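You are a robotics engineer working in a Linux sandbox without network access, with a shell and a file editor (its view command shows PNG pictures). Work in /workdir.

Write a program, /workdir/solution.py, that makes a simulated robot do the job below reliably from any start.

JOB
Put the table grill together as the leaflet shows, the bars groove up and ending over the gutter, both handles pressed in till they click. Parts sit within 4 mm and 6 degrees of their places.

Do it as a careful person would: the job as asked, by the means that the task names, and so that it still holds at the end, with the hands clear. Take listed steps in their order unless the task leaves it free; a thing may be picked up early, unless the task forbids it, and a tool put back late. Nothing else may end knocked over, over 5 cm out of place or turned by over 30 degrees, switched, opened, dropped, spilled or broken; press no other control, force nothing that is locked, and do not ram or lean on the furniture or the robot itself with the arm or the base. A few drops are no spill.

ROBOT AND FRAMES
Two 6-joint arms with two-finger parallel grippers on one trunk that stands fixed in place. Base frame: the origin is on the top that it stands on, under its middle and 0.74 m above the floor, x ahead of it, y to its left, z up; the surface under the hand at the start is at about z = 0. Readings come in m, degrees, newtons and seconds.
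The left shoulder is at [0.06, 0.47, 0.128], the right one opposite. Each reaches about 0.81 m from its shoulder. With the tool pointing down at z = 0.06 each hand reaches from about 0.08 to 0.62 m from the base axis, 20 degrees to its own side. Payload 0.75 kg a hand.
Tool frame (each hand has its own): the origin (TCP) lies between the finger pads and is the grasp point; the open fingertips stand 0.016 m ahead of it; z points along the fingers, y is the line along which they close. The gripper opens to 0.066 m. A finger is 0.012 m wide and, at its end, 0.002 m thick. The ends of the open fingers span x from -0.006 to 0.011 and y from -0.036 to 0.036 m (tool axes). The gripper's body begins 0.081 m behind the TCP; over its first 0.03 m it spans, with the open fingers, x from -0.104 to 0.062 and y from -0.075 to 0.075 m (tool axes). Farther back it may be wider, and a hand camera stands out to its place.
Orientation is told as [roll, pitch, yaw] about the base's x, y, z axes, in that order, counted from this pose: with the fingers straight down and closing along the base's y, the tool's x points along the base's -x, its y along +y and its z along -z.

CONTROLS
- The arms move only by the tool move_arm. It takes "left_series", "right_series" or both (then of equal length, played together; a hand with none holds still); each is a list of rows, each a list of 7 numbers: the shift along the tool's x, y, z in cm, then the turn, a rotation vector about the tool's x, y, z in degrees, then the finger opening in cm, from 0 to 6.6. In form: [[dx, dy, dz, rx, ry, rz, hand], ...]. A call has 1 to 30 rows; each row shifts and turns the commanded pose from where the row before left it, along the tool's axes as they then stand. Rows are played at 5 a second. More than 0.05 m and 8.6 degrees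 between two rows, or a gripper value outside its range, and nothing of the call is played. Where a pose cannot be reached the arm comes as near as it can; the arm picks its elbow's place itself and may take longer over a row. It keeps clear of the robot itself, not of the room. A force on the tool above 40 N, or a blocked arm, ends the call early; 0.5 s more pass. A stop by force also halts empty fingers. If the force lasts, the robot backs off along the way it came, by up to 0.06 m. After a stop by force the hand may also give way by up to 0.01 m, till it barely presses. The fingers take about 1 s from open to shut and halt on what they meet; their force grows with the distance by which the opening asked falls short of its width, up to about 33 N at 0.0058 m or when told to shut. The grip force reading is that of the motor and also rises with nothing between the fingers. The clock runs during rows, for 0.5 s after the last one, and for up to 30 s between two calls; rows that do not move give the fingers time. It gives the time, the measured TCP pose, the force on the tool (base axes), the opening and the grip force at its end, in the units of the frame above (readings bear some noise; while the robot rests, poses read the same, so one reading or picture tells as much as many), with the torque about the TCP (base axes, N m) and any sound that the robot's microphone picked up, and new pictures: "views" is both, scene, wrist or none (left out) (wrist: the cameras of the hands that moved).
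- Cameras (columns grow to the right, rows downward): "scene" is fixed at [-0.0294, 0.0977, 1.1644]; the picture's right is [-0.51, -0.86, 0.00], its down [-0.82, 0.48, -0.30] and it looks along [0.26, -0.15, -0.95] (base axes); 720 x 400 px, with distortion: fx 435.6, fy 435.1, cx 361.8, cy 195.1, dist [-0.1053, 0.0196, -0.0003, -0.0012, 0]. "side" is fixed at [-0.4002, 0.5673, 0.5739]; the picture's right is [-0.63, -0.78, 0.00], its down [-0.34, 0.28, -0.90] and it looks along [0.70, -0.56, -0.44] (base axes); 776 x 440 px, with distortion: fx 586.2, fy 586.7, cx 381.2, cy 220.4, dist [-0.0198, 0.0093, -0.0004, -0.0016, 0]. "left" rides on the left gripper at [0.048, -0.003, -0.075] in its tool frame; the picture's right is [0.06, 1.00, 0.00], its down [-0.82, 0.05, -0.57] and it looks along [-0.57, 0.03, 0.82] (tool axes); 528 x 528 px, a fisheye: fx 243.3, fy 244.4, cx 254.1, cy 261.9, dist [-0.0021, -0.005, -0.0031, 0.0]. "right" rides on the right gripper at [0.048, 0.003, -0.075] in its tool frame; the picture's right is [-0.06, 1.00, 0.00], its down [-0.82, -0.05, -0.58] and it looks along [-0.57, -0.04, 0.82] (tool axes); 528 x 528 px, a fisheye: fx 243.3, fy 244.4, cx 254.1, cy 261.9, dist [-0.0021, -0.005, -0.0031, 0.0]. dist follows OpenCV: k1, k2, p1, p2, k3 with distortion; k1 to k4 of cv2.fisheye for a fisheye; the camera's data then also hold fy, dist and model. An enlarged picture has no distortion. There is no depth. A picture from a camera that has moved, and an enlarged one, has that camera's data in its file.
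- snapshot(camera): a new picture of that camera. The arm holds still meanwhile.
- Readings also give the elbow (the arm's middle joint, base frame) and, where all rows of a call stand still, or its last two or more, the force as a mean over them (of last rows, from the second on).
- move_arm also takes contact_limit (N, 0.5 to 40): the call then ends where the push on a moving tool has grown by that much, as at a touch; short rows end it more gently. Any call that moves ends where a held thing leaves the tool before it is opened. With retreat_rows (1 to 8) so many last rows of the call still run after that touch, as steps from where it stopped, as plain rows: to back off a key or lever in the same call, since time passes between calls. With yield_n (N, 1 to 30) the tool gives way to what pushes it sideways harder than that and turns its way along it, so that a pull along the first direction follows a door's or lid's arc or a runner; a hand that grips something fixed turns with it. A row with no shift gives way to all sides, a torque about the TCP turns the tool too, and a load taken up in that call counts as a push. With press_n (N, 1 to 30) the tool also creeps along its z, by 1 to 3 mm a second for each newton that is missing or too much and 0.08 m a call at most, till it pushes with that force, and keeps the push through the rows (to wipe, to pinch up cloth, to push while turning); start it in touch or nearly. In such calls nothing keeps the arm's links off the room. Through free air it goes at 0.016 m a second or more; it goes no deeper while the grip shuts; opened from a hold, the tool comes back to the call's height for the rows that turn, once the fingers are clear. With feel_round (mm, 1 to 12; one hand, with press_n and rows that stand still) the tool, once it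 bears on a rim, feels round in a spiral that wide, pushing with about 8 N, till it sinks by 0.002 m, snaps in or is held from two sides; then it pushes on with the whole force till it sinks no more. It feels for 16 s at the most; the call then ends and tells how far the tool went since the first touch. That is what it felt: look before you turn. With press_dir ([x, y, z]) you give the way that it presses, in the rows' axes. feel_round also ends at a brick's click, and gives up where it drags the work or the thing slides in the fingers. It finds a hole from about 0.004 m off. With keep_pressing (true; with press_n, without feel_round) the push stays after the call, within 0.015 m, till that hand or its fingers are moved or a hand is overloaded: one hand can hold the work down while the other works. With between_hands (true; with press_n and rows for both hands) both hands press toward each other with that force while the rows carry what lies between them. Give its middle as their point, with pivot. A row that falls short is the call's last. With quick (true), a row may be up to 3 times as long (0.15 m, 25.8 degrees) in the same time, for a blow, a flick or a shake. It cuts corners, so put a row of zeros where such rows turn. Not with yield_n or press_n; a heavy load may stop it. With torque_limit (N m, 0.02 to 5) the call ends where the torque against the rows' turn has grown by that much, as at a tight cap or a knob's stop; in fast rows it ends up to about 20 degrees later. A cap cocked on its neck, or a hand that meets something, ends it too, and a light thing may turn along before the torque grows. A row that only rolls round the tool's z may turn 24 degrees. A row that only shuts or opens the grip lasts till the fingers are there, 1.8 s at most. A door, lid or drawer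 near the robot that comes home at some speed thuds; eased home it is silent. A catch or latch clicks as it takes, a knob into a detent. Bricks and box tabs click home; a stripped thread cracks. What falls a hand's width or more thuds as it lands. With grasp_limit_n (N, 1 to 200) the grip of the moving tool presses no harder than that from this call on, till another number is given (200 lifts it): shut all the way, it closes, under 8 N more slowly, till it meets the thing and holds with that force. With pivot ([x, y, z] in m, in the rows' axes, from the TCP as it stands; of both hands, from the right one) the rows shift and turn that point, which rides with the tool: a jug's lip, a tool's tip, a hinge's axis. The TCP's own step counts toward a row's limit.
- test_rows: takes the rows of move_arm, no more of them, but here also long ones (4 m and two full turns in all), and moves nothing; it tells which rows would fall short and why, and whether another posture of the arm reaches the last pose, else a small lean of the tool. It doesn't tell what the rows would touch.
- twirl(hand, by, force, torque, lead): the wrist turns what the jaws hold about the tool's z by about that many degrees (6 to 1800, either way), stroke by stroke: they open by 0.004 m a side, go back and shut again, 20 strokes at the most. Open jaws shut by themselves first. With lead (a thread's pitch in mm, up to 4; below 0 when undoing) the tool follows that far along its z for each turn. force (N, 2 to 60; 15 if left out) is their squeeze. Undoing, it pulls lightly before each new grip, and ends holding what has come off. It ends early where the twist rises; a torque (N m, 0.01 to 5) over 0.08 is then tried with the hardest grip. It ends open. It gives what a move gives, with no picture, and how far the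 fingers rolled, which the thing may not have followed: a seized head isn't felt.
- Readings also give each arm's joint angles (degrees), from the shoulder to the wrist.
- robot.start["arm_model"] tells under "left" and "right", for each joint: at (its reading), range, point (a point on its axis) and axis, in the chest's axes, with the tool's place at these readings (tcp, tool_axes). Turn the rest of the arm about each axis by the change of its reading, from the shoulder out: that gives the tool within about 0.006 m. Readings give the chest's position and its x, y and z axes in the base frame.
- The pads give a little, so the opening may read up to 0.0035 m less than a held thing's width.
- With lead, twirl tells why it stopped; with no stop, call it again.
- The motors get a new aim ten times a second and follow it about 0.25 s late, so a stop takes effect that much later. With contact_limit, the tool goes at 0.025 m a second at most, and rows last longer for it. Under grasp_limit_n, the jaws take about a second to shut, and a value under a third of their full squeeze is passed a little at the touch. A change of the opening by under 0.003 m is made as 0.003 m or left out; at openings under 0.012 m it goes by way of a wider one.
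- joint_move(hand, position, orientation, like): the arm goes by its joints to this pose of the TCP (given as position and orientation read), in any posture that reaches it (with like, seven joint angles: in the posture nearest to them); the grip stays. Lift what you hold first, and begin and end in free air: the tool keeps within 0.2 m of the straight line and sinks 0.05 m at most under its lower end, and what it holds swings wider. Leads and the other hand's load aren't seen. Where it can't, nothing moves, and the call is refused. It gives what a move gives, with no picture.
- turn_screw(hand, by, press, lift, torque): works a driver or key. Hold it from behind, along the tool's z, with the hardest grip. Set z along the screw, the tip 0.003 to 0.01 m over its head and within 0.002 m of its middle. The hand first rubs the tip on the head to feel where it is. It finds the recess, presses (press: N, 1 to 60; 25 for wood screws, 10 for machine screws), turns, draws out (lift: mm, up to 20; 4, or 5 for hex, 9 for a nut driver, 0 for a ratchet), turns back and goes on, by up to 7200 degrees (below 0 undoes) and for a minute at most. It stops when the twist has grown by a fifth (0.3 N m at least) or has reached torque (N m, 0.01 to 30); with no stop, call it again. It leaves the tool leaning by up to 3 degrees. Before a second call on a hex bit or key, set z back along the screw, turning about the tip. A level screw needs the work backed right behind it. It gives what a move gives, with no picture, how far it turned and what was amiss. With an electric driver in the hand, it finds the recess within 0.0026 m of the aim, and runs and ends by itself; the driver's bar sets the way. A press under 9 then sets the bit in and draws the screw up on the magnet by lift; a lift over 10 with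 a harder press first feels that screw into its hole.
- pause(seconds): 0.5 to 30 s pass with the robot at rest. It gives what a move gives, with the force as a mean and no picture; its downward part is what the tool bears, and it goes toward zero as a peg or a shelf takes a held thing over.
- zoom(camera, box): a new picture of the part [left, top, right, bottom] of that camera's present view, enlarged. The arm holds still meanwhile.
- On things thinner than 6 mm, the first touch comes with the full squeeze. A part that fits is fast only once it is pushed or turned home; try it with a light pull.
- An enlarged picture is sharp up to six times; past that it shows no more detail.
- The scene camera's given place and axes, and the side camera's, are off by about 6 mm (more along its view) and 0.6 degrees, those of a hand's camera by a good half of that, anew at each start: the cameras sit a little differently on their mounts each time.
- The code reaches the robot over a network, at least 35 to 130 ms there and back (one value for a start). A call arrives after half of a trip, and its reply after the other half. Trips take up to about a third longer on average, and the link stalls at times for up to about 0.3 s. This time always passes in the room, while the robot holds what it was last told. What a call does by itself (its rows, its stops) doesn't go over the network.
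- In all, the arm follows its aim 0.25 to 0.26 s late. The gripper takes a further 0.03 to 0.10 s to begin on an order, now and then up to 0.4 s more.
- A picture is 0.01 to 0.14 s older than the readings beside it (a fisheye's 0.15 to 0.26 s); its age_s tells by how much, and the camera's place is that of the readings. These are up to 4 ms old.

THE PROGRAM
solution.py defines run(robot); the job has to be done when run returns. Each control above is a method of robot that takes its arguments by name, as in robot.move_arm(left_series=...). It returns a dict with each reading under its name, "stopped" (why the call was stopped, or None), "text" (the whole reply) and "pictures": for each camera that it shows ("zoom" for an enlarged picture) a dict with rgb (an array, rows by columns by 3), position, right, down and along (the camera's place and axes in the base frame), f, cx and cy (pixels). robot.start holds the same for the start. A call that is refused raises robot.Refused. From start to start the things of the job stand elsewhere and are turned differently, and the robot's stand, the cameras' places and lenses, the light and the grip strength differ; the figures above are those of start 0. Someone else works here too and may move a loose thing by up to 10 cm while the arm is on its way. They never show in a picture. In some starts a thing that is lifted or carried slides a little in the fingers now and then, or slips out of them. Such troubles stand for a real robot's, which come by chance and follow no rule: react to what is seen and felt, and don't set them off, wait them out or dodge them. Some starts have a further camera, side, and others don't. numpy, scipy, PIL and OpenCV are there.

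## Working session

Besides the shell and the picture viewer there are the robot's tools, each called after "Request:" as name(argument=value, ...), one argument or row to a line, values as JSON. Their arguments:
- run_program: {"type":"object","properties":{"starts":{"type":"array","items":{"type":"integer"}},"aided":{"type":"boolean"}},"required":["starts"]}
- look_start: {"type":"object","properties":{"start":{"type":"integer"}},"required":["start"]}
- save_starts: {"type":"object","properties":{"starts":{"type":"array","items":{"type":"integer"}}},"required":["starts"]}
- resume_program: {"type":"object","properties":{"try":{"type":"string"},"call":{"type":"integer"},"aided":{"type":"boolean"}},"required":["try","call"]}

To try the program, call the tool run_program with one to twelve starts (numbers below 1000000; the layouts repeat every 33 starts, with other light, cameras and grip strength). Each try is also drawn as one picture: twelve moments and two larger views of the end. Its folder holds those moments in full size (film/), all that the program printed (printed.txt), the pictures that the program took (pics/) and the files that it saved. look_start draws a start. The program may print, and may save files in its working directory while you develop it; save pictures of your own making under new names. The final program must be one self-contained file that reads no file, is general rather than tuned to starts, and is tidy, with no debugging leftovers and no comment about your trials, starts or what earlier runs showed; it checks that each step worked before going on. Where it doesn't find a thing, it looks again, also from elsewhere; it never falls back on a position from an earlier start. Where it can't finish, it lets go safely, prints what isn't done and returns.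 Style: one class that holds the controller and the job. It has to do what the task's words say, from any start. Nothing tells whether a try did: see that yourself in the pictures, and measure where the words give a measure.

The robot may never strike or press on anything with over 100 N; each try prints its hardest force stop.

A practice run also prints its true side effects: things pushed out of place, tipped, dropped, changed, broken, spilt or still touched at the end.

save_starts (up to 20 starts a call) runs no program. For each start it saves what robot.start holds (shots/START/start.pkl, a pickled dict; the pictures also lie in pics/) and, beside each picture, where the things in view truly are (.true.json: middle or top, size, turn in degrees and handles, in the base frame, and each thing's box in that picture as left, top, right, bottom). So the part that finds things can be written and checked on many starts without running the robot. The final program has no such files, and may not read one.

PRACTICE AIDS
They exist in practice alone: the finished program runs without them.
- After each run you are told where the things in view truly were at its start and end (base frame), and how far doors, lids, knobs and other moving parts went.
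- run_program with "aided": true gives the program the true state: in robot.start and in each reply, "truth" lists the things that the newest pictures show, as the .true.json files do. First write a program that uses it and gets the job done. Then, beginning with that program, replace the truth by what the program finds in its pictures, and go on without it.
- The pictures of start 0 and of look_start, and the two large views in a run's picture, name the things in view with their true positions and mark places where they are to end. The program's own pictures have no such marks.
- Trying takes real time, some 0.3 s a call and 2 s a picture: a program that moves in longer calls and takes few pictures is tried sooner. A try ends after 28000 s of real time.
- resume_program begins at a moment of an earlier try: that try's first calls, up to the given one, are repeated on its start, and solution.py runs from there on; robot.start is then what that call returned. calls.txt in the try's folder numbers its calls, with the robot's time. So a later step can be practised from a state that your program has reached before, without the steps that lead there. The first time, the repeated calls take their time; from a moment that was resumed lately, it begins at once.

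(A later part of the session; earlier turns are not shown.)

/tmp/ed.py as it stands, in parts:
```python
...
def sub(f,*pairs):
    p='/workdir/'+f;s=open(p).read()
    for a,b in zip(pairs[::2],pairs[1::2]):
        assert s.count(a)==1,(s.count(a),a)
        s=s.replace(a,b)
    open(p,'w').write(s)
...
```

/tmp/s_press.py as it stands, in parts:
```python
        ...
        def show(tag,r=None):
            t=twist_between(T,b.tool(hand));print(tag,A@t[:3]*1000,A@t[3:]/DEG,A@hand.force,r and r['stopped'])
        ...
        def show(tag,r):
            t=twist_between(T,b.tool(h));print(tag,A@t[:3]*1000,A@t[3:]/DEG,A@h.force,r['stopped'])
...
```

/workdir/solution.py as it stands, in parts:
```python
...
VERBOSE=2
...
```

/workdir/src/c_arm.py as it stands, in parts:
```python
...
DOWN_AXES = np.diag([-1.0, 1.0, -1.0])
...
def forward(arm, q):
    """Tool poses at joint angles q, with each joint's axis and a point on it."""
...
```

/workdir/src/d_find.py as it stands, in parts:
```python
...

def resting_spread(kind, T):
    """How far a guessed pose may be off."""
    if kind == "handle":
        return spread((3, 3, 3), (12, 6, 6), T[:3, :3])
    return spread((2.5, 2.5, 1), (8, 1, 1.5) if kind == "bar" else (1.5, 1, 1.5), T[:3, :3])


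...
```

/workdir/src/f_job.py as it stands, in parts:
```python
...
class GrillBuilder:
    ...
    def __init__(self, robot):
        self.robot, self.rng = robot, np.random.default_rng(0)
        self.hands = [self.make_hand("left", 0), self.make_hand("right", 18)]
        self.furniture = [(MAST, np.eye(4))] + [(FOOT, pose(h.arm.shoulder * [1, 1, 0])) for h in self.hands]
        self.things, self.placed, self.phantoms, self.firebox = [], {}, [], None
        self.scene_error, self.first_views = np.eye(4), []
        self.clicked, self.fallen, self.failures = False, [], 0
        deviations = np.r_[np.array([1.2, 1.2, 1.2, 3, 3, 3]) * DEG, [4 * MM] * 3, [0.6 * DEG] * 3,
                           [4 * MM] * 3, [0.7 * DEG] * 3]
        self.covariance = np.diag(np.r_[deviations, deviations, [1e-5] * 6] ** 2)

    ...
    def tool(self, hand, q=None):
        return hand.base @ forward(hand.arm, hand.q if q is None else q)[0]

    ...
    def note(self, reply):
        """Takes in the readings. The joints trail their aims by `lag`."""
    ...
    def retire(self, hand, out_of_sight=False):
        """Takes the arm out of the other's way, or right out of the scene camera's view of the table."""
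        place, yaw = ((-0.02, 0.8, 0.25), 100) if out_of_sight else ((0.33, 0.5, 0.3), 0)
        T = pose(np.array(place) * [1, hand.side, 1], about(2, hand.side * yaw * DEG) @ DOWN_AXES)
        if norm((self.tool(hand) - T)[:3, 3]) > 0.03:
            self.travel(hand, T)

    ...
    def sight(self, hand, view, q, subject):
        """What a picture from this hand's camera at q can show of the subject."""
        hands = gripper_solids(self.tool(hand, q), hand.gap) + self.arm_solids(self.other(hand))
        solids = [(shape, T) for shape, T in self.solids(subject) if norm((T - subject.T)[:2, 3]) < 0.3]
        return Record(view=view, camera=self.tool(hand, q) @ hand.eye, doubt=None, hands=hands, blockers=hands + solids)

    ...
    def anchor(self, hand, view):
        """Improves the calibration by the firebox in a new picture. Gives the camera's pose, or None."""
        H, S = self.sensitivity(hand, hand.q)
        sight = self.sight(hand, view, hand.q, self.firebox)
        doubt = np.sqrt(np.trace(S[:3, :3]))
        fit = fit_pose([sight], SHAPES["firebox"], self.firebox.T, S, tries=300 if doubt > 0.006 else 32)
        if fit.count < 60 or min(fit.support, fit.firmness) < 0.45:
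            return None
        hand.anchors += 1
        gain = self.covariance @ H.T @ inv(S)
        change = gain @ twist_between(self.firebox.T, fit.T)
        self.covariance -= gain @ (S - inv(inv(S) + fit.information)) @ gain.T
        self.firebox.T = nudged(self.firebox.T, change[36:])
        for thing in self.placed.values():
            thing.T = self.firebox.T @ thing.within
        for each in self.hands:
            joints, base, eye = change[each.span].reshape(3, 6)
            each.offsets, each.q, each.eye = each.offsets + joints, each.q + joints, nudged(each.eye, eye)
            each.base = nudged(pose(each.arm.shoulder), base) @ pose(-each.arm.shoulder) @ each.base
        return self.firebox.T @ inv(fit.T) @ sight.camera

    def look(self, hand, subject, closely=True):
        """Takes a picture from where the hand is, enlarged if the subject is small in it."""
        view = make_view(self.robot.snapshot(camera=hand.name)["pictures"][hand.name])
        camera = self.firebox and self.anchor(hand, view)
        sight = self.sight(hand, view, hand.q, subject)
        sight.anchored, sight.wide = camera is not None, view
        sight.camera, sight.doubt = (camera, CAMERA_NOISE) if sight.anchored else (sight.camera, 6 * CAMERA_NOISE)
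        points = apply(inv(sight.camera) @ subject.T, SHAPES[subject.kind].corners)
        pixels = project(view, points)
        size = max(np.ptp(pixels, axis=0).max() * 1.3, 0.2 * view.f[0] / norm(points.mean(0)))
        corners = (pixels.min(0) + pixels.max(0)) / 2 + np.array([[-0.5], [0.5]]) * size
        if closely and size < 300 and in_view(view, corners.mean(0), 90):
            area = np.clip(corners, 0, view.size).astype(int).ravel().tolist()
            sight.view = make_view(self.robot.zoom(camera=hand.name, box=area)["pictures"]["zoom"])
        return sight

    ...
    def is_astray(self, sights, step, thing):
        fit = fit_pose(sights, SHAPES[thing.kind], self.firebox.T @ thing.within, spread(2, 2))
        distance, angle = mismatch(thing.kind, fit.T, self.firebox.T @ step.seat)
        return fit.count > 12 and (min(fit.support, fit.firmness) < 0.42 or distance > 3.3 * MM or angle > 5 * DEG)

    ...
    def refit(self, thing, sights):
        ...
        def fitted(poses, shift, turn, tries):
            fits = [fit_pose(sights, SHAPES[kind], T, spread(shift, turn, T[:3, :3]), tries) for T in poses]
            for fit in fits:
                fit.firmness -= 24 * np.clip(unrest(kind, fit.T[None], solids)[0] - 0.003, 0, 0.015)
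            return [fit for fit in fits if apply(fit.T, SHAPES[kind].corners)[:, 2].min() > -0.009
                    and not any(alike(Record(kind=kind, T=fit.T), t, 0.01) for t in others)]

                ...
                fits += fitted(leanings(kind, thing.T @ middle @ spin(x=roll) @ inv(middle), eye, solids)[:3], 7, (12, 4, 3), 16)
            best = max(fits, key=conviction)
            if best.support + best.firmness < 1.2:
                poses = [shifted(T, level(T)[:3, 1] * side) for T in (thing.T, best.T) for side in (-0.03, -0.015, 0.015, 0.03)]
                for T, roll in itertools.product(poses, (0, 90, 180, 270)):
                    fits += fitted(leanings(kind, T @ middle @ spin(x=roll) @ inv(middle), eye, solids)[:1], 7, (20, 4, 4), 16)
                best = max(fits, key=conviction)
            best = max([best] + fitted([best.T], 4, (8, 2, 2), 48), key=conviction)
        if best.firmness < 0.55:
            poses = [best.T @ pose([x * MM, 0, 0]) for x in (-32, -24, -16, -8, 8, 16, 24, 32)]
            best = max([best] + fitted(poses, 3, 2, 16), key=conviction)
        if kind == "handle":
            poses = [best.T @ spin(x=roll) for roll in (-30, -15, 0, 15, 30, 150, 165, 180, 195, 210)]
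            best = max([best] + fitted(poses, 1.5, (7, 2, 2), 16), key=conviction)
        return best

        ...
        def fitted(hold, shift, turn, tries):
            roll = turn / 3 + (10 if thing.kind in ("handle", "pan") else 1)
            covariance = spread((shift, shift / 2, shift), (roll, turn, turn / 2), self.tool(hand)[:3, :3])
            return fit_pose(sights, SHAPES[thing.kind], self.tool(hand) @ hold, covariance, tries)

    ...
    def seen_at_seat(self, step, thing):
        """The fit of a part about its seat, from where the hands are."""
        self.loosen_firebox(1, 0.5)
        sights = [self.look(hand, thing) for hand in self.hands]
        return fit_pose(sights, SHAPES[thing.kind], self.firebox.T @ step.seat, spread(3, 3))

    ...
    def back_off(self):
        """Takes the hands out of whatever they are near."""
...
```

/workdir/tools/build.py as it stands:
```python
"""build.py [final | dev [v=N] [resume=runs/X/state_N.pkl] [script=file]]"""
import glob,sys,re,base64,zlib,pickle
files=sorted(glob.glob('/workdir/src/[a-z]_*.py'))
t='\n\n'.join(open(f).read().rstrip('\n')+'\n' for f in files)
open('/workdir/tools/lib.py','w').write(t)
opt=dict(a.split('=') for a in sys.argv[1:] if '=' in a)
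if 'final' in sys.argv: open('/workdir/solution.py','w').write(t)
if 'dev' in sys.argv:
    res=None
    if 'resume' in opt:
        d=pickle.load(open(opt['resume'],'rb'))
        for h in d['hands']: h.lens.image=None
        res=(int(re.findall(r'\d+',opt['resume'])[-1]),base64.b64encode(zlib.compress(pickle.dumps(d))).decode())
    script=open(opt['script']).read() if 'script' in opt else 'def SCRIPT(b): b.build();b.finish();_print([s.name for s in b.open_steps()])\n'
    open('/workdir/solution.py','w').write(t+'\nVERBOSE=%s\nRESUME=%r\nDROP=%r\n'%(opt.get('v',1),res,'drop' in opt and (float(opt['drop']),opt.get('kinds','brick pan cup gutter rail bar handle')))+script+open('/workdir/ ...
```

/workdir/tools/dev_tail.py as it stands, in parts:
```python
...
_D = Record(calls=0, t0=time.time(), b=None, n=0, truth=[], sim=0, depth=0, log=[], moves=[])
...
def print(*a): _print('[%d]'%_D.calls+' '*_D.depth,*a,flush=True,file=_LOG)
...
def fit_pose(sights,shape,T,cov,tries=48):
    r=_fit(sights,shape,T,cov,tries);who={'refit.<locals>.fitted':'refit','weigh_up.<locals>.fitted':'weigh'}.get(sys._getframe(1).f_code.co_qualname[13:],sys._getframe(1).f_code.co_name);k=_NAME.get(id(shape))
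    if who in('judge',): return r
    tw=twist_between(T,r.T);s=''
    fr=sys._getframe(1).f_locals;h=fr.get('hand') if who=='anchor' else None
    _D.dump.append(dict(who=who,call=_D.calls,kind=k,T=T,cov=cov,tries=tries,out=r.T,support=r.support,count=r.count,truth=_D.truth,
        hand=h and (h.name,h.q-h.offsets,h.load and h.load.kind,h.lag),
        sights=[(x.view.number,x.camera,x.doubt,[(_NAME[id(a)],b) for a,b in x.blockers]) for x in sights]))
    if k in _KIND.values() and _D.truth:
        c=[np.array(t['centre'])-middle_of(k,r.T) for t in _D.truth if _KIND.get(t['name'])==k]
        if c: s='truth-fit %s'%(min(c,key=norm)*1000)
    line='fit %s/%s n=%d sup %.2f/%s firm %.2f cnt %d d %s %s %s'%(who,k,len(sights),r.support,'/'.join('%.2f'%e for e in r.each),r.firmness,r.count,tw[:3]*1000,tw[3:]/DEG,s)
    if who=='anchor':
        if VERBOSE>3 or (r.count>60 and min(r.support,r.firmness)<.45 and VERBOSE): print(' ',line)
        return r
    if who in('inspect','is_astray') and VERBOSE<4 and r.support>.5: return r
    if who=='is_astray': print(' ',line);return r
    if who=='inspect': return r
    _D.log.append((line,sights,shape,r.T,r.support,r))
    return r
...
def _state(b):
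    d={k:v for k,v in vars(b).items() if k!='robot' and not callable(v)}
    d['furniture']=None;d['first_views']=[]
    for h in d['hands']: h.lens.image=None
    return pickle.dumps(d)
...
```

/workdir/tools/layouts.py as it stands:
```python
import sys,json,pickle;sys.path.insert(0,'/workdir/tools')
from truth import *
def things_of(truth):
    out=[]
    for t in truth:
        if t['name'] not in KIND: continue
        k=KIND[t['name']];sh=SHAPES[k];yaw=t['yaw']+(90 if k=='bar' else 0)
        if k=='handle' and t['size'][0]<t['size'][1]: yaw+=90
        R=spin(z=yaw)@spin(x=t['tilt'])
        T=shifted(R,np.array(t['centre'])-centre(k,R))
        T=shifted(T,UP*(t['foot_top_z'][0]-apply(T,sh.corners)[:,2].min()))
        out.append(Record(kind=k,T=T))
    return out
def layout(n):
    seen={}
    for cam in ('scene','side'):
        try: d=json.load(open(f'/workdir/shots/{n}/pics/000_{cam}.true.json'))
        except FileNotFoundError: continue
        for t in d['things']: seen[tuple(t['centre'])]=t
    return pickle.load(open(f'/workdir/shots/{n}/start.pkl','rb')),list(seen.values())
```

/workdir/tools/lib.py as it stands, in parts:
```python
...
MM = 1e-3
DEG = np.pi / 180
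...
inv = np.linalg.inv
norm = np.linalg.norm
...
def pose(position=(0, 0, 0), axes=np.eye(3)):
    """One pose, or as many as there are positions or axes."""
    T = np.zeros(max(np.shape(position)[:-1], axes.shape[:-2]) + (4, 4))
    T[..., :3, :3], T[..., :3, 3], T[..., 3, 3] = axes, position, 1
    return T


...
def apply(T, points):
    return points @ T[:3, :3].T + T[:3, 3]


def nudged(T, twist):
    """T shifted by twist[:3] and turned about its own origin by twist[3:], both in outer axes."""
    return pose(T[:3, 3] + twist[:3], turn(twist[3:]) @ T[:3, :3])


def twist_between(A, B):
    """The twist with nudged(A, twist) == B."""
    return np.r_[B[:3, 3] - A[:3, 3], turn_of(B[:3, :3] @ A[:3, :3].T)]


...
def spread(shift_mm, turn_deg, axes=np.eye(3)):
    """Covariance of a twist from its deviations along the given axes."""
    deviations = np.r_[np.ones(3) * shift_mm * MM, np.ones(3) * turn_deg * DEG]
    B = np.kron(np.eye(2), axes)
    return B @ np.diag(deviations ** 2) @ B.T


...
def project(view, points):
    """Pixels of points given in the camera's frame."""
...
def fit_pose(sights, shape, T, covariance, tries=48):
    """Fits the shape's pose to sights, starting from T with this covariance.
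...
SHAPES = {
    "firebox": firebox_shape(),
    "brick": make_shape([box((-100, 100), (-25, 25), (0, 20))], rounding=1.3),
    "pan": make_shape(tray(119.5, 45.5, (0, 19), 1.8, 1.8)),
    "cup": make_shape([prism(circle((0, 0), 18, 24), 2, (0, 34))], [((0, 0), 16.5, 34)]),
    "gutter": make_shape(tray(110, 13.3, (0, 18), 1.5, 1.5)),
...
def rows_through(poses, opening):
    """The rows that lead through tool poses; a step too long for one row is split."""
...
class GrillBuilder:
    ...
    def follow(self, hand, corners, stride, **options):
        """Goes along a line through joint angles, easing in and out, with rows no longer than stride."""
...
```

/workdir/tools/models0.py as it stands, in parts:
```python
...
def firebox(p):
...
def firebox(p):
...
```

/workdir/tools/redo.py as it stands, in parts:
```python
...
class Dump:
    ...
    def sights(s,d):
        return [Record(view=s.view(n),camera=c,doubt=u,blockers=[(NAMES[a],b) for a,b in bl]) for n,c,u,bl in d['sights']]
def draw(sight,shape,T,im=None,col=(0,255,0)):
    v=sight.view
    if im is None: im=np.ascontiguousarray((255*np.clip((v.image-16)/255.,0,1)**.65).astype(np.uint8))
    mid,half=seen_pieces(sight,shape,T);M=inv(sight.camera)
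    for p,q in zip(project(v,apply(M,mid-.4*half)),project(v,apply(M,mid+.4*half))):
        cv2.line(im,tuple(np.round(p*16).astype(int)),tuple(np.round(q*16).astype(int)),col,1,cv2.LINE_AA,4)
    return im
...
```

```bash
cd /workdir && sed -n 1,8p runs/035_start11/dev.txt | cut -c1-250; sed -n 40,50p runs/035_start11/dev.txt | cut -c1-250; python3 tools/track.py 035_start11 all | grep bar; sed -n '/^def survey/,/^def alike/p' src/d_find.py
```

```text
[553] take_stock 
[575]  check_grill 
[583] take_stock  han:0.54! han:0.48 bar:0.41 n=21 saved t=1118 real 1399
[583] check_grill 
[594] handle 1: the grill has been disturbed
[594] check_grill 
[600] pick bar 4
[605]    fit refit/bar n=2 sup 0.80/0.81/0.77 firm 0.77 cnt 246 d [-2.1  0.   0. ] [-0. -0. -0.] truth-fit [ 0.8 -1.5  0.6]  others [0.8, 0.8, 0.8, 0.77, 0.75, 0.75]
[709]    TEXT ['heard: snap']
[709]    bear left 29 at [ 0.4 -2.1 -1.8] [ 0.1 -0.6 -0.3] F [ 1.   1.3 25.4] lag [-0.1  3.4  2.1  0.3  0.2  0.1] lean 1
[712] pick handle 2
[724]    fit refit/handle n=4 sup 0.40/0.47/0.31/0.39/0.46 firm 0.35 cnt 134 d [ 0.2 -0.9  0.7] [-1.6 -1.5 -0.5] truth-fit [-70.9 158.3  13.6]  others [0.41, 0.41, 0.41, 0.41, 0.4, 0.4]
[724]  TROUBLE the handle is not where it was seen  ['inspect']
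[724] handle 2: the handle is not where it was seen
[724] take_stock 
[745]  check_grill 
[764] take_stock  han:0.54! bar:0.41 n=20 saved t=1519 real 1971
[764] pick handle 2
[771]    fit refit/handle n=2 sup 0.73/0.70/0.75 firm 0.66 cnt 167 d [ 0.  0. -0.] [-0.1  0.1 -0. ] truth-fit [ 1.  -2.2 -0. ]  others [0.73, 0.72, 0.72, 0.72, 0.71, 0.67]
557 anchor bar1 [-0.5 -1.7  0. ]
557 anchor bar0 [ 0.5 -1.   0. ]
557 anchor bar4 [-0.4 -2.7  0. ]
557 anchor bar3 [ -0. -14.   0.]
557 anchor bar2 [-0.5 -1.4  0. ]
557 anchor bar5 [-0.4 -0.4  0. ]
632 anchor bar3 [-0.5  1.   0. ]
035_start11 15 bar4(-0,-3,0)
def survey(chart, wanted, known):
    """Seeks the wanted numbers of things on the table."""
    things = list(known)

    def unclaimed(kind):
        """Where the things known so far leave room to see one of this kind."""
        return uncovered(chart, [t for t in things if t.kind == kind or t.kind not in FIXTURES[kind != "handle":]])

    def is_free(guess):
        pixels = chart_pixels(chart, apply(guess.T, spots_of(guess.kind, guess.rest)))
        return sample(free, pixels[None]).mean() > (0.2 if guess.kind in FIXTURES else 0.6)

    def rated(guess):
        fit = judge(chart, guess, things, resting_spread(guess.kind, guess.T))
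        fit.score -= RESTS[guess.kind][guess.rest][3]
        return fit

    for kind, count in wanted.items():
        if not count:
            continue
        free, fits = unclaimed(kind), []
        waiting = racks_under(kind, things) if kind.endswith("rack") else []
        if kind != "bar rack":
            waiting += guesses(chart, kind, chart.maps, free[::2, ::2])
        for _ in range(25 + 5 * count):
            waiting = [g for g in waiting[:400] if is_free(g)]
            if not count or not waiting:
                break
            first, rivals = waiting[0], {}
            near = [g for g in waiting if norm((g.T - first.T)[:2, 3]) < (0.03 if kind == "handle" else 0.012)]
            for guess in near:
                rivals.setdefault(guess.rest, guess)
            waiting = [g for g in waiting if g is not first and not any(
                g.rest == r.rest and norm((g.T - r.T)[:2, 3]) < 0.008 for r in rivals.values())]
            fits.append(max(map(rated, rivals.values()), key=lambda f: f.score))
            if fits[-1].score > 0.64 and is_free(fits[-1]) and kind != "bar rack":
                things.append(fits.pop())
                free, count = unclaimed(kind), count - 1
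        for fit in sorted(fits, key=lambda f: -f.score):
            if count and fit.score > (0.25 if kind == "bar rack" else 0.42) and is_free(fit):
                things.append(fit)
                free, count = unclaimed(kind), count - 1
    return things[len(known):]


def middle_of(kind, T):
    return apply(T, (SHAPES[kind].low + SHAPES[kind].high) / 2)


def alike(one, other, distance=0.014):
```

```bash
cd /workdir && cat > /tmp/t_astray.py <<'E'
import sys;sys.path.insert(0,'/workdir/tools')
from redo import *
D=Dump('035_start11');n=0
for d in D.fits:
    if d['who']=='is_astray' and d['call']<600 and d['kind']=='bar':
        S=D.sights(d);k=d['kind'];T=d['T']
        if abs(T[1,3]+.056)>.01: continue
        f=lambda r:'%s sup %.2f firm %.2f n %d sd %.1f'%(T[:3,:3].T@twist_between(T,r.T)[:3]*1000,r.support,r.firmness,r.count,1000/np.sqrt(T[:3,0]@r.information[:3,:3]@T[:3,0]))
        print(d['call'],' | '.join(f(fit_pose(S,SHAPES[k],T@pose([x*MM,0,0]),spread(2,2))) for x in(0,-7,-14)))
        if not n: cv2.imwrite('/tmp/len2.jpg',np.hstack([draw(s,SHAPES['bar'],T) for s in S])[...,::-1])
        n+=1
E
OMP_NUM_THREADS=1 python3 /tmp/t_astray.py
```

```text
583 [ 0.6  0.1 -0.1] sup 0.68 firm 0.48 n 201 sd 0.4 | [-7.1  0.3 -0.1] sup 0.67 firm 0.49 n 205 sd 0.4 | [-12.5   0.2  -0.2] sup 0.72 firm 0.72 n 206 sd 0.3
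589 [-1.5  0.9 -0.8] sup 0.72 firm 0.37 n 203 sd 0.5 | [-6.4  1.  -0.9] sup 0.73 firm 0.29 n 207 sd 0.5 | [-13.    1.   -1.1] sup 0.79 firm 0.80 n 203 sd 0.4
594 [ 0.4  1.3 -0.9] sup 0.74 firm 0.34 n 241 sd 0.3 | [-5.6  1.   0.1] sup 0.75 firm 0.37 n 245 sd 0.2 | [-13.1   1.3  -0.4] sup 0.79 firm 0.78 n 246 sd 0.2
```

```bash
cd /workdir && cat > /tmp/e6.py <<'E'
import sys;sys.path.insert(0,'/workdir/tools')
from ed import *
f='src/f_job.py'
sub('src/d_find.py','''def resting_spread(kind, T):''','''def slid(T):
    """Poses shifted along a part's length, which few of its edges would show."""
    return [T @ pose([x * MM, 0, 0]) for x in range(-28, 29, 7) if x]


def fit_near(sights, kind, T, deviation):
    """Fits a part that should lie at T, or else some way along its length from there."""
    fit = fit_pose(sights, SHAPES[kind], T, spread(deviation, deviation))
    rivals = [fit_pose(sights, SHAPES[kind], start, spread(2.5, 2), 16) for start in slid(T) if fit.firmness < 0.66]
    return max([fit] + [rival for rival in rivals if rival.firmness > max(fit.firmness + 0.12, 0.55)], key=conviction)


def resting_spread(kind, T):''')
sub(f,'fit = fit_pose(sights, SHAPES[thing.kind], self.firebox.T @ thing.within, spread(2, 2))','fit = fit_near(sights, thing.kind, self.firebox.T @ thing.within, 2)',
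'return fit_pose(sights, SHAPES[thing.kind], self.firebox.T @ step.seat, spread(3, 3))','return fit_near(sights, thing.kind, self.firebox.T @ step.seat, 3)',
'''        if best.firmness < 0.55:
            poses = [best.T @ pose([x * MM, 0, 0]) for x in (-32, -24, -16, -8, 8, 16, 24, 32)]
            best = max([best] + fitted(poses, 3, 2, 16), key=conviction)
''','''        if best.firmness < 0.66:
            best = max([best] + fitted(slid(best.T), 2.5, 2, 16), key=conviction)
''')
sub('tools/dev_tail.py',"    if who in('judge',): return r\n","    if who in('judge',): return r\n    if who=='fit_near': who=sys._getframe(2).f_code.co_name\n",
"if who in('inspect','is_astray') and VERBOSE<4 and r.support>.5: return r","if who in('inspect','is_astray') and VERBOSE<4 and (tries<48 or min(r.support,r.firmness)>.5 and norm(tw[:3])<.0025): return r")
E
python3 /tmp/e6.py; python3 tools/build.py; cat > /tmp/t_near.py <<'E'
import sys;sys.path.insert(0,'/workdir/tools')
from redo import *
import time
for run in sys.argv[1:]:
  D=Dump(run);n=0;t=time.time()
  for d in D.fits:
    if d['who'] in('is_astray','seen_at_seat'):
        S=D.sights(d);k=d['kind'];T=d['T'];r=fit_near(S,k,T,2);n+=1;e=T[:3,:3].T@twist_between(T,r.T)[:3]*1000
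        if norm(e)>3 or r.firmness<.5: print(run,d['call'],d['who'],k,e,'%.2f %.2f'%(r.support,r.firmness))
  print(run,n,'%.0fs'%(time.time()-t))
E
(OMP_NUM_THREADS=1 python3 /tmp/t_near.py 035_start11 034_start0 034_start3 034_start6 034_start10 > /tmp/o1 &  OMP_NUM_THREADS=1 python3 /tmp/t_near.py 034_start14 034_start16 034_start17 034_start19 > /tmp/o2; wait; cat /tmp/o1 /tmp/o2)
```

```text
035_start11 583 is_astray bar [-12.5   0.2  -0.2] 0.72 0.72
035_start11 589 is_astray bar [-12.5   1.   -1. ] 0.79 0.80
035_start11 594 is_astray bar [-13.1   1.3  -0.5] 0.79 0.78
035_start11 752 is_astray bar [ 0.4  2.  -2.7] 0.82 0.77
035_start11 757 is_astray bar [ 0.4 -4.5 -3.6] 0.77 0.73
035_start11 46 6s
034_start0 346 seen_at_seat rail [ 2.3  0.2 -0.4] 0.58 0.37
034_start0 26 4s
034_start3 674 is_astray handle [0.1 0.5 0.3] 0.67 0.50
034_start3 25 3s
034_start6 742 is_astray bar [ 0.  -0.1 -0.4] 0.76 0.49
034_start6 38 3s
034_start10 25 2s
034_start14 25 3s
034_start16 127 seen_at_seat brick [-3.   0.   2.1] 0.92 0.80
034_start16 787 is_astray bar [-2.9  0.9  0.2] 0.76 0.76
034_start16 825 is_astray bar [-3.4  0.5 -0.6] 0.78 0.77
034_start16 867 is_astray bar [-3.3  0.7 -0. ] 0.79 0.79
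034_start16 50 5s
034_start17 25 3s
034_start19 123 seen_at_seat brick [3.1 0.3 2.5] 0.97 0.90
034_start19 821 is_astray bar [-3.6  1.1 -0.3] 0.85 0.81
034_start19 28 2s
```

```bash
cd /workdir && cat > /tmp/t_anch.py <<'E'
import sys;sys.path.insert(0,'/workdir/tools')
from redo import *
D=Dump(sys.argv[1]);a,b=map(int,sys.argv[2:4]);T0=None
for d in D.fits:
    if d['who']=='anchor' and a<=d['call']<=b:
        T0=d['T'] if T0 is None else T0;t=twist_between(T0,d['T']);u=twist_between(d['T'],d['out'])
        print(d['call'],d['hand'][0],'box',t[:3]*1000,t[3:]/DEG,'fit',u[:3]*1000,u[3:]/DEG,'%.2f %d'%(d['support'],d['count']))
E
OMP_NUM_THREADS=1 python3 /tmp/t_anch.py 035_start11 700 775
```

```text
715 right box [0. 0. 0.] [0. 0. 0.] fit [-0.6  0.1 -0. ] [0.  0.1 0.1] 0.81 121
718 right box [-0.1  0.1  0. ] [0. 0. 0.] fit [-0.1  0.1  0. ] [0. 0. 0.] 0.77 74
720 right box [-0.1  0.1  0. ] [0. 0. 0.] fit [-0.5 -0.1  0. ] [0.  0.1 0. ] 0.74 86
723 right box [-0.2  0.1  0. ] [0. 0. 0.] fit [0.1 0.3 0.2] [ 0. -0.  0.] 0.80 86
728 left box [-0.1  0.1  0. ] [0.  0.  0.1] fit [ 0.2 -0.  -0.2] [-0.  0. -0.] 0.65 94
731 right box [0.1 0.2 0. ] [0. 0. 0.] fit [ 0.3  0.1 -0.1] [ 0.   0.  -0.1] 0.82 168
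749 left box [0.5 0.3 0. ] [ 0.  0. -0.] fit [ 0.6 -1.7  0.1] [-0.  -0.  -0.1] 0.83 119
752 right box [ 1.  -1.2  0. ] [ 0.   0.  -0.1] fit [-1.3  1.5  0.1] [0.  0.  0.2] 0.79 161
754 right box [-0.   0.1  0. ] [0.  0.  0.1] fit [-0.2 -0.2  0. ] [ 0.   0.1 -0. ] 0.76 151
756 right box [-0.  0.  0.] [0.  0.  0.1] fit [ 0.2 -0.1  0.1] [-0. -0. -0.] 0.71 89
761 left box [ 0. -0.  0.] [0.  0.  0.1] fit [-0.4  0.3 -0.1] [-0.   0.  -0.1] 0.67 86
763 left box [0.  0.2 0. ] [-0.   0.   0.1] fit [-0.5  0.  -0.4] [ 0.   0.1 -0. ] 0.69 73
767 left box [-0.1  0.2  0. ] [-0.   0.   0.1] fit [-0.1 -0.   0. ] [-0.  0. -0.] 0.85 60
770 left box [-0.   0.2  0. ] [-0.  0.  0.] fit [-0.1  0.3 -0.1] [0. 0. 0.] 0.75 95
```

```bash
cd /workdir && cat > /tmp/e7.py <<'E'
import sys;sys.path.insert(0,'/workdir/tools')
from ed import *
f='src/f_job.py'
sub(f,'''        self.firebox.T = nudged(self.firebox.T, change[36:])
        for thing in self.placed.values():
            thing.T = self.firebox.T @ thing.within
''','''        moved = nudged(self.firebox.T, change[36:]) @ inv(self.firebox.T)
        for thing in (self.firebox, *self.placed.values()):
            thing.T = moved @ thing.T
        for earlier in self.last_sights:
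            earlier.camera = moved @ earlier.camera
''','''        points = apply(inv(sight.camera) @ subject.T, SHAPES[subject.kind].corners)
        pixels = project(view, points)
''','''        self.last_sights += [sight] * sight.anchored
        points = apply(inv(sight.camera) @ subject.T, SHAPES[subject.kind].corners)
        pixels = project(view, points)
''','''self.scene_error, self.first_views = np.eye(4), []''','''self.scene_error, self.first_views, self.last_sights = np.eye(4), [], collections.deque(maxlen=12)''')
sub('tools/dev_tail.py',"d['first_views']=[]","d['first_views']=[];d['last_sights']=collections.deque(maxlen=12)")
E
python3 /tmp/e7.py; sed -n 1,58p src/c_arm.py; cat > /tmp/sc6.py <<'E'
def SCRIPT(b):
    for h in b.hands: b.retire(h)
    for h,q in ((b.hands[1],[0.2,0.9,5*DEG,0,1.0,0]),(b.hands[0],[-0.2,-0.2,1.3,0.2,-0.6,0])):
        q=np.array(q);T=forward(h.arm,q)[0]
        rpy=Rotation.from_matrix(T[:3,:3]@DOWN_AXES.T).as_euler('xyz',degrees=True)
        b.note(b.robot.joint_move(hand=h.name,position=T[:3,3].tolist(),orientation=rpy.tolist(),like=np.insert(q*h.arm.signs/DEG,2,0).tolist()))
        print(T[:3,3],h.inverted,_D.last[h.name+'_joint angles'],h.q/DEG)
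        b.back_off()
        print('after',h.inverted,_D.last[h.name+'_joint angles'],h.q/DEG,h.lag/DEG)
        b.retire(h,True);b.retire(h)
        print('after',h.inverted,_D.last[h.name+'_joint angles'],h.q/DEG,b.tool(h)[:3,3]*1000)
E
python3 tools/build.py dev v=2 script=/tmp/sc6.py
```

```text
# ---------------------------------------------------------------- the arms

DOWN_AXES = np.diag([-1.0, 1.0, -1.0])
JOINTS = [0, 1, 3, 4, 5, 6]
ELBOW_SET_OFF = np.arctan2(0.05955, 0.3)


def about(axis, angles):
    """Rotation matrices about the x (0), y (1) or z (2) axis."""
    angles = np.asarray(angles)
    R = np.zeros(angles.shape + (3, 3))
    i, j = (axis + 1) % 3, (axis + 2) % 3
    R[..., axis, axis] = 1
    R[..., i, i] = R[..., j, j] = np.cos(angles)
    R[..., j, i] = np.sin(angles)
    R[..., i, j] = -R[..., j, i]
    return R


def read_pose(reply, hand):
    axes = Rotation.from_euler("xyz", reply[hand + "_orientation"], degrees=True).as_matrix() @ DOWN_AXES
    return pose(reply[hand + "_position"], axes)


def rows_through(poses, opening):
    """The rows that lead through tool poses; a step too long for one row is split."""
    rows = []
    for A, B in zip(poses, poses[1:]):
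        twist = twist_between(A, B)
        count = int(max(norm(twist[:3]) / 0.049, norm(twist[3:]) / (8.4 * DEG))) + 1
        for k in range(count):
            axes = nudged(A, twist * k / count)[:3, :3]
            rows.append([*(twist[:3] @ axes * 100 / count), *(twist[3:] @ axes / DEG / count), 100 * opening])
    return np.round(rows, 5).tolist()


def separation(A, B, radius):
    """How far apart poses are; a turn counts as the way of a point at this radius."""
    return np.maximum(norm((A - B)[..., :3, 3], axis=-1), radius * norm((A - B)[..., :3, :3], axis=(-2, -1)) / np.sqrt(2))


def arm_geometry(start, hand):
    model = start["arm_model"][hand]
    points = np.array(model["point"])
    signs = np.where(np.isin(JOINTS, (0, 4, 6)), np.sign(model["axis"][0][2]), 1)
    limits = np.sort(np.array(model["range"])[JOINTS] * signs[:, None] * DEG, axis=1) + [5 * DEG, -5 * DEG]
    limits[2], limits[4, 0] = ELBOW_SET_OFF + np.array([16, 140]) * DEG, 10 * DEG
    return Record(shoulder=points[1] + start["chest position"], upper=norm(points[3] - points[1]),
                  fore=norm(points[5] - points[3]), tool=norm(model["tcp"] - points[5]), limits=limits,
                  signs=signs)


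def forward(arm, q):
    """Tool poses at joint angles q, with each joint's axis and a point on it."""
    waist = about(2, q[..., 0])
    fore = waist @ about(1, q[..., 1] + q[..., 2])
    roll = fore @ about(2, q[..., 3])
    tool = roll @ about(1, q[..., 4]) @ about(2, q[..., 5])
```

Request:
run_program(
  starts=[0],
  aided=true,
)

```text
start 0: the program ran to its end; ended at 7 s after 3 calls; force stops 0; side effects: none; picture: runs/036_start0/film.png
truly, at the start (base frame, m): grill firebox middle [0.232, -0.052, 0.051], turned 10.0 degrees; fire brick middle [0.289, -0.236, 0.01], turned -3.0 degrees; fire brick middle [0.167, -0.317, 0.01], turned 0.0 degrees; ember pan middle [0.338, -0.515, 0.01], turned -50.0 degrees; grease cup middle [0.438, -0.044, 0.017], turned 95.0 degrees; grease gutter middle [0.557, -0.311, 0.009], turned -108.0 degrees; notched rail middle [0.46, 0.25, 0.02], turned -90.0 degrees; notched rail middle [0.546, 0.283, 0.015], turned -74.0 degrees; grooved grill bar middle [0.438, 0.437, 0.009], turned -89.0 degrees; grooved grill bar middle [0.315, 0.307, 0.019], turned -90.0 degrees; grooved grill bar middle [0.315, 0.269, 0.019], turned -90.0 degrees; grooved grill bar middle [0.315, 0.231, 0.019], turned -90.0 degrees; grooved grill bar middle [0.315, 0.193, 0.019], turned -90.0 degrees; grooved grill bar middle [0.315, 0.155, 0.019], turned -90.0 degrees; wooden grill handle middle [0.522, 0.06, 0.007], turned 81.0 degrees; wooden grill handle middle [0.584, -0.125, 0.011], turned -119.0 degrees
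truly, at the end (base frame, m): grill firebox middle [0.232, -0.052, 0.051], turned 10.0 degrees; fire brick middle [0.289, -0.236, 0.01], turned -3.0 degrees; fire brick middle [0.167, -0.317, 0.01], turned 0.0 degrees; ember pan middle [0.338, -0.515, 0.01], turned -50.0 degrees; grease cup middle [0.438, -0.044, 0.017], turned 95.0 degrees; grease gutter middle [0.557, -0.311, 0.009], turned -108.0 degrees; notched rail middle [0.46, 0.25, 0.02], turned -90.0 degrees; notched rail middle [0.546, 0.283, 0.015], turned -74.0 degrees; grooved grill bar middle [0.438, 0.437, 0.009], turned -89.0 degrees; grooved grill bar middle [0.315, 0.307, 0.019], turned -90.0 degrees; grooved grill bar middle [0.315, 0.269, 0.019], turned -90.0 degrees; grooved grill bar middle [0.315, 0.231, 0.019], turned -90.0 degrees; grooved grill bar middle [0.315, 0.193, 0.019], turned -90.0 degrees; grooved grill bar middle [0.315, 0.155, 0.019], turned -90.0 degrees; wooden grill handle middle [0.522, 0.06, 0.007], turned 81.0 degrees; wooden grill handle middle [0.584, -0.125, 0.011], turned -119.0 degrees
CRASH  67, in call
           ~~~~~~~~~~~~^^
Refused: it found no way there; nothing moved
```

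```bash
cd /workdir && cat > /tmp/sc6.py <<'E'
def SCRIPT(b):
    for h in b.hands: b.retire(h)
    for h,q,q2 in ((b.hands[1],[0.3,0.5,40*DEG,0,1.2,0],[0.3,0.75,0*DEG,0,1.4,0]),(b.hands[0],[-0.2,-0.2,1.5,0.,0.5,0],[-0.2,-0.2,1.9,0.,-0.5,0])):
        q=np.array(q);b.follow(h,[q],.03)
        aims=np.linspace(q,q2,14);rows=rows_through(forward(h.arm,aims)[0],h.opening)
        b.note(b.robot.move_arm(**{h.name+'_series':rows}))
        print(h.inverted,_D.last[h.name+'_joint angles'],h.q/DEG,b.tool(h)[:3,3]*1000)
        try: b.back_off()
        except Exception as e: print('EXC',e);continue
        print('after',h.inverted,_D.last[h.name+'_joint angles'],h.q/DEG,h.lag/DEG)
        b.retire(h,True);b.retire(h)
        print('after',h.inverted,_D.last[h.name+'_joint angles'],h.q/DEG,b.tool(h)[:3,3]*1000)
E
python3 tools/build.py dev v=2 script=/tmp/sc6.py
```

```text
(no output)
```

Request:
resume_program(
  try="036_start0",
  call=1,
)

```text
start 0: the program crashed; ended at 4 s after 0 calls; force stops 0; side effects: none; picture: runs/037_start0/film.png
truly, at the start (base frame, m): grill firebox middle [0.232, -0.052, 0.051], turned 10.0 degrees; fire brick middle [0.289, -0.236, 0.01], turned -3.0 degrees; fire brick middle [0.167, -0.317, 0.01], turned 0.0 degrees; ember pan middle [0.338, -0.515, 0.01], turned -50.0 degrees; grease cup middle [0.438, -0.044, 0.017], turned 95.0 degrees; grease gutter middle [0.557, -0.311, 0.009], turned -108.0 degrees; notched rail middle [0.46, 0.25, 0.02], turned -90.0 degrees; notched rail middle [0.546, 0.283, 0.015], turned -74.0 degrees; grooved grill bar middle [0.438, 0.437, 0.009], turned -89.0 degrees; grooved grill bar middle [0.315, 0.307, 0.019], turned -90.0 degrees; grooved grill bar middle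 [0.315, 0.269, 0.019], turned -90.0 degrees; grooved grill bar middle [0.315, 0.231, 0.019], turned -90.0 degrees; grooved grill bar middle [0.315, 0.193, 0.019], turned -90.0 degrees; grooved grill bar middle [0.315, 0.155, 0.019], turned -90.0 degrees; wooden grill handle middle [0.522, 0.06, 0.007], turned 81.0 degrees; wooden grill handle middle [0.584, -0.125, 0.011], turned -119.0 degrees
truly, at the end (base frame, m): grill firebox middle [0.232, -0.052, 0.051], turned 10.0 degrees; fire brick middle [0.289, -0.236, 0.01], turned -3.0 degrees; fire brick middle [0.167, -0.317, 0.01], turned 0.0 degrees; ember pan middle [0.338, -0.515, 0.01], turned -50.0 degrees; grease cup middle [0.438, -0.044, 0.017], turned 95.0 degrees; grease gutter middle [0.557, -0.311, 0.009], turned -108.0 degrees; notched rail middle [0.46, 0.25, 0.02], turned -90.0 degrees; notched rail middle [0.546, 0.283, 0.015], turned -74.0 degrees; grooved grill bar middle [0.438, 0.437, 0.009], turned -89.0 degrees; grooved grill bar middle [0.315, 0.307, 0.019], turned -90.0 degrees; grooved grill bar middle [0.315, 0.269, 0.019], turned -90.0 degrees; grooved grill bar middle [0.315, 0.231, 0.019], turned -90.0 degrees; grooved grill bar middle [0.315, 0.193, 0.019], turned -90.0 degrees; grooved grill bar middle [0.315, 0.155, 0.019], turned -90.0 degrees; wooden grill handle middle [0.522, 0.06, 0.007], turned 81.0 degrees; wooden grill handle middle [0.584, -0.125, 0.011], turned -119.0 degrees
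Traceback (most recent call last):
  File "solution.py", line 2300, in run
    else: b=GrillBuilder(spy)
            ~~~~~~~~~~~~^^^^^
  File "solution.py", line 1107, in __init__
    self.hands = [self.make_hand("left", 0), self.make_hand("right", 18)]
                  ~~~~~~~~~~~~~~^^^^^^^^^^^
  File "solution.py", line 1118, in make_hand
    arm, T, lens = arm_geometry(start, name), read_pose(start, name), make_view(start["pictures"][name])
                                                                                ~~~~~~~~~~~~~~~~~^^^^^^
KeyError: 'left'
```

Request:
run_program(
  starts=[0],
  aided=true,
)

```text
start 0: the program ran to its end; ended at 48 s after 12 calls; force stops 0; side effects: none; picture: runs/038_start0/film.png
truly, at the start (base frame, m): grill firebox middle [0.232, -0.052, 0.051], turned 10.0 degrees; fire brick middle [0.289, -0.236, 0.01], turned -3.0 degrees; fire brick middle [0.167, -0.317, 0.01], turned 0.0 degrees; ember pan middle [0.338, -0.515, 0.01], turned -50.0 degrees; grease cup middle [0.438, -0.044, 0.017], turned 95.0 degrees; grease gutter middle [0.557, -0.311, 0.009], turned -108.0 degrees; notched rail middle [0.46, 0.25, 0.02], turned -90.0 degrees; notched rail middle [0.546, 0.283, 0.015], turned -74.0 degrees; grooved grill bar middle [0.438, 0.437, 0.009], turned -89.0 degrees; grooved grill bar middle [0.315, 0.307, 0.019], turned -90.0 degrees; grooved grill bar middle [0.315, 0.269, 0.019], turned -90.0 degrees; grooved grill bar middle [0.315, 0.231, 0.019], turned -90.0 degrees; grooved grill bar middle [0.315, 0.193, 0.019], turned -90.0 degrees; grooved grill bar middle [0.315, 0.155, 0.019], turned -90.0 degrees; wooden grill handle middle [0.522, 0.06, 0.007], turned 81.0 degrees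; wooden grill handle middle [0.584, -0.125, 0.011], turned -119.0 degrees
truly, at the end (base frame, m): grill firebox middle [0.232, -0.052, 0.051], turned 10.0 degrees; fire brick middle [0.289, -0.236, 0.01], turned -3.0 degrees; fire brick middle [0.167, -0.317, 0.01], turned 0.0 degrees; ember pan middle [0.338, -0.515, 0.01], turned -50.0 degrees; grease cup middle [0.438, -0.044, 0.017], turned 95.0 degrees; grease gutter middle [0.557, -0.311, 0.009], turned -108.0 degrees; notched rail middle [0.46, 0.25, 0.02], turned -90.0 degrees; notched rail middle [0.546, 0.283, 0.015], turned -74.0 degrees; grooved grill bar middle [0.438, 0.437, 0.009], turned -89.0 degrees; grooved grill bar middle [0.315, 0.307, 0.019], turned -90.0 degrees; grooved grill bar middle [0.315, 0.269, 0.019], turned -90.0 degrees; grooved grill bar middle [0.315, 0.231, 0.019], turned -90.0 degrees; grooved grill bar middle [0.315, 0.193, 0.019], turned -90.0 degrees; grooved grill bar middle [0.315, 0.155, 0.019], turned -90.0 degrees; wooden grill handle middle [0.522, 0.06, 0.007], turned 81.0 degrees; wooden grill handle middle [0.584, -0.125, 0.011], turned -119.0 degrees
```

```bash
cd /workdir && cat runs/038_start0/dev.txt | cut -c1-260
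```

```text
[4] False [17.5, 39.7, 0.0, 12.4, -0.3, 77.4, 0.3] [17.5 39.4 12.8 -0.4 77.2  0.4] [ 659.4 -282.2  378.8]
[4] after False [17.5, 39.7, 0.0, 12.4, -0.3, 77.4, 0.3] [17.5 39.4 12.8 -0.4 77.2  0.4] [ 0.1 -8.6 24.9  0.3 -7.5  0.1]
[7] after False [-4.6, -15.2, 0.0, 93.4, -1.5, 103.0, -6.0] [ -4.5 -15.3  93.4  -1.6 102.9  -6. ] [ 327.3 -496.6  295.2]
[9] True [11.4, -10.6, 0.0, 107.7, 0.0, -27.7, 0.4] [ -11.3  -10.6  107.7 -179.8   27.6  179.5] [538.4 373.6 467.2]
[10] after False [14.2, -11.3, 0.0, 84.6, 0.0, 108.6, 14.3] [-14.2 -11.4  84.6  -0.1 108.6 -14.4] [0. 0. 0. 0. 0. 0.]
[12] after False [-5.5, -14.2, 0.0, 92.1, -1.5, 103.2, -5.8] [  5.6 -14.2  92.2   1.4 103.1   5.8] [332.  501.4 296.3]
[12] END sim 48 real 47
```

```bash
cd /workdir; python3 tools/build.py; OMP_NUM_THREADS=1 timeout 300 python3 tools/mock.py 12 13 && python3 tools/build.py dev v=2 && rm -rf src_039 && cp -r src src_039
```

```text
12: 22s calls 396 rows 3521 | 
13: 25s calls 410 rows 3708 | b6 l>13
```

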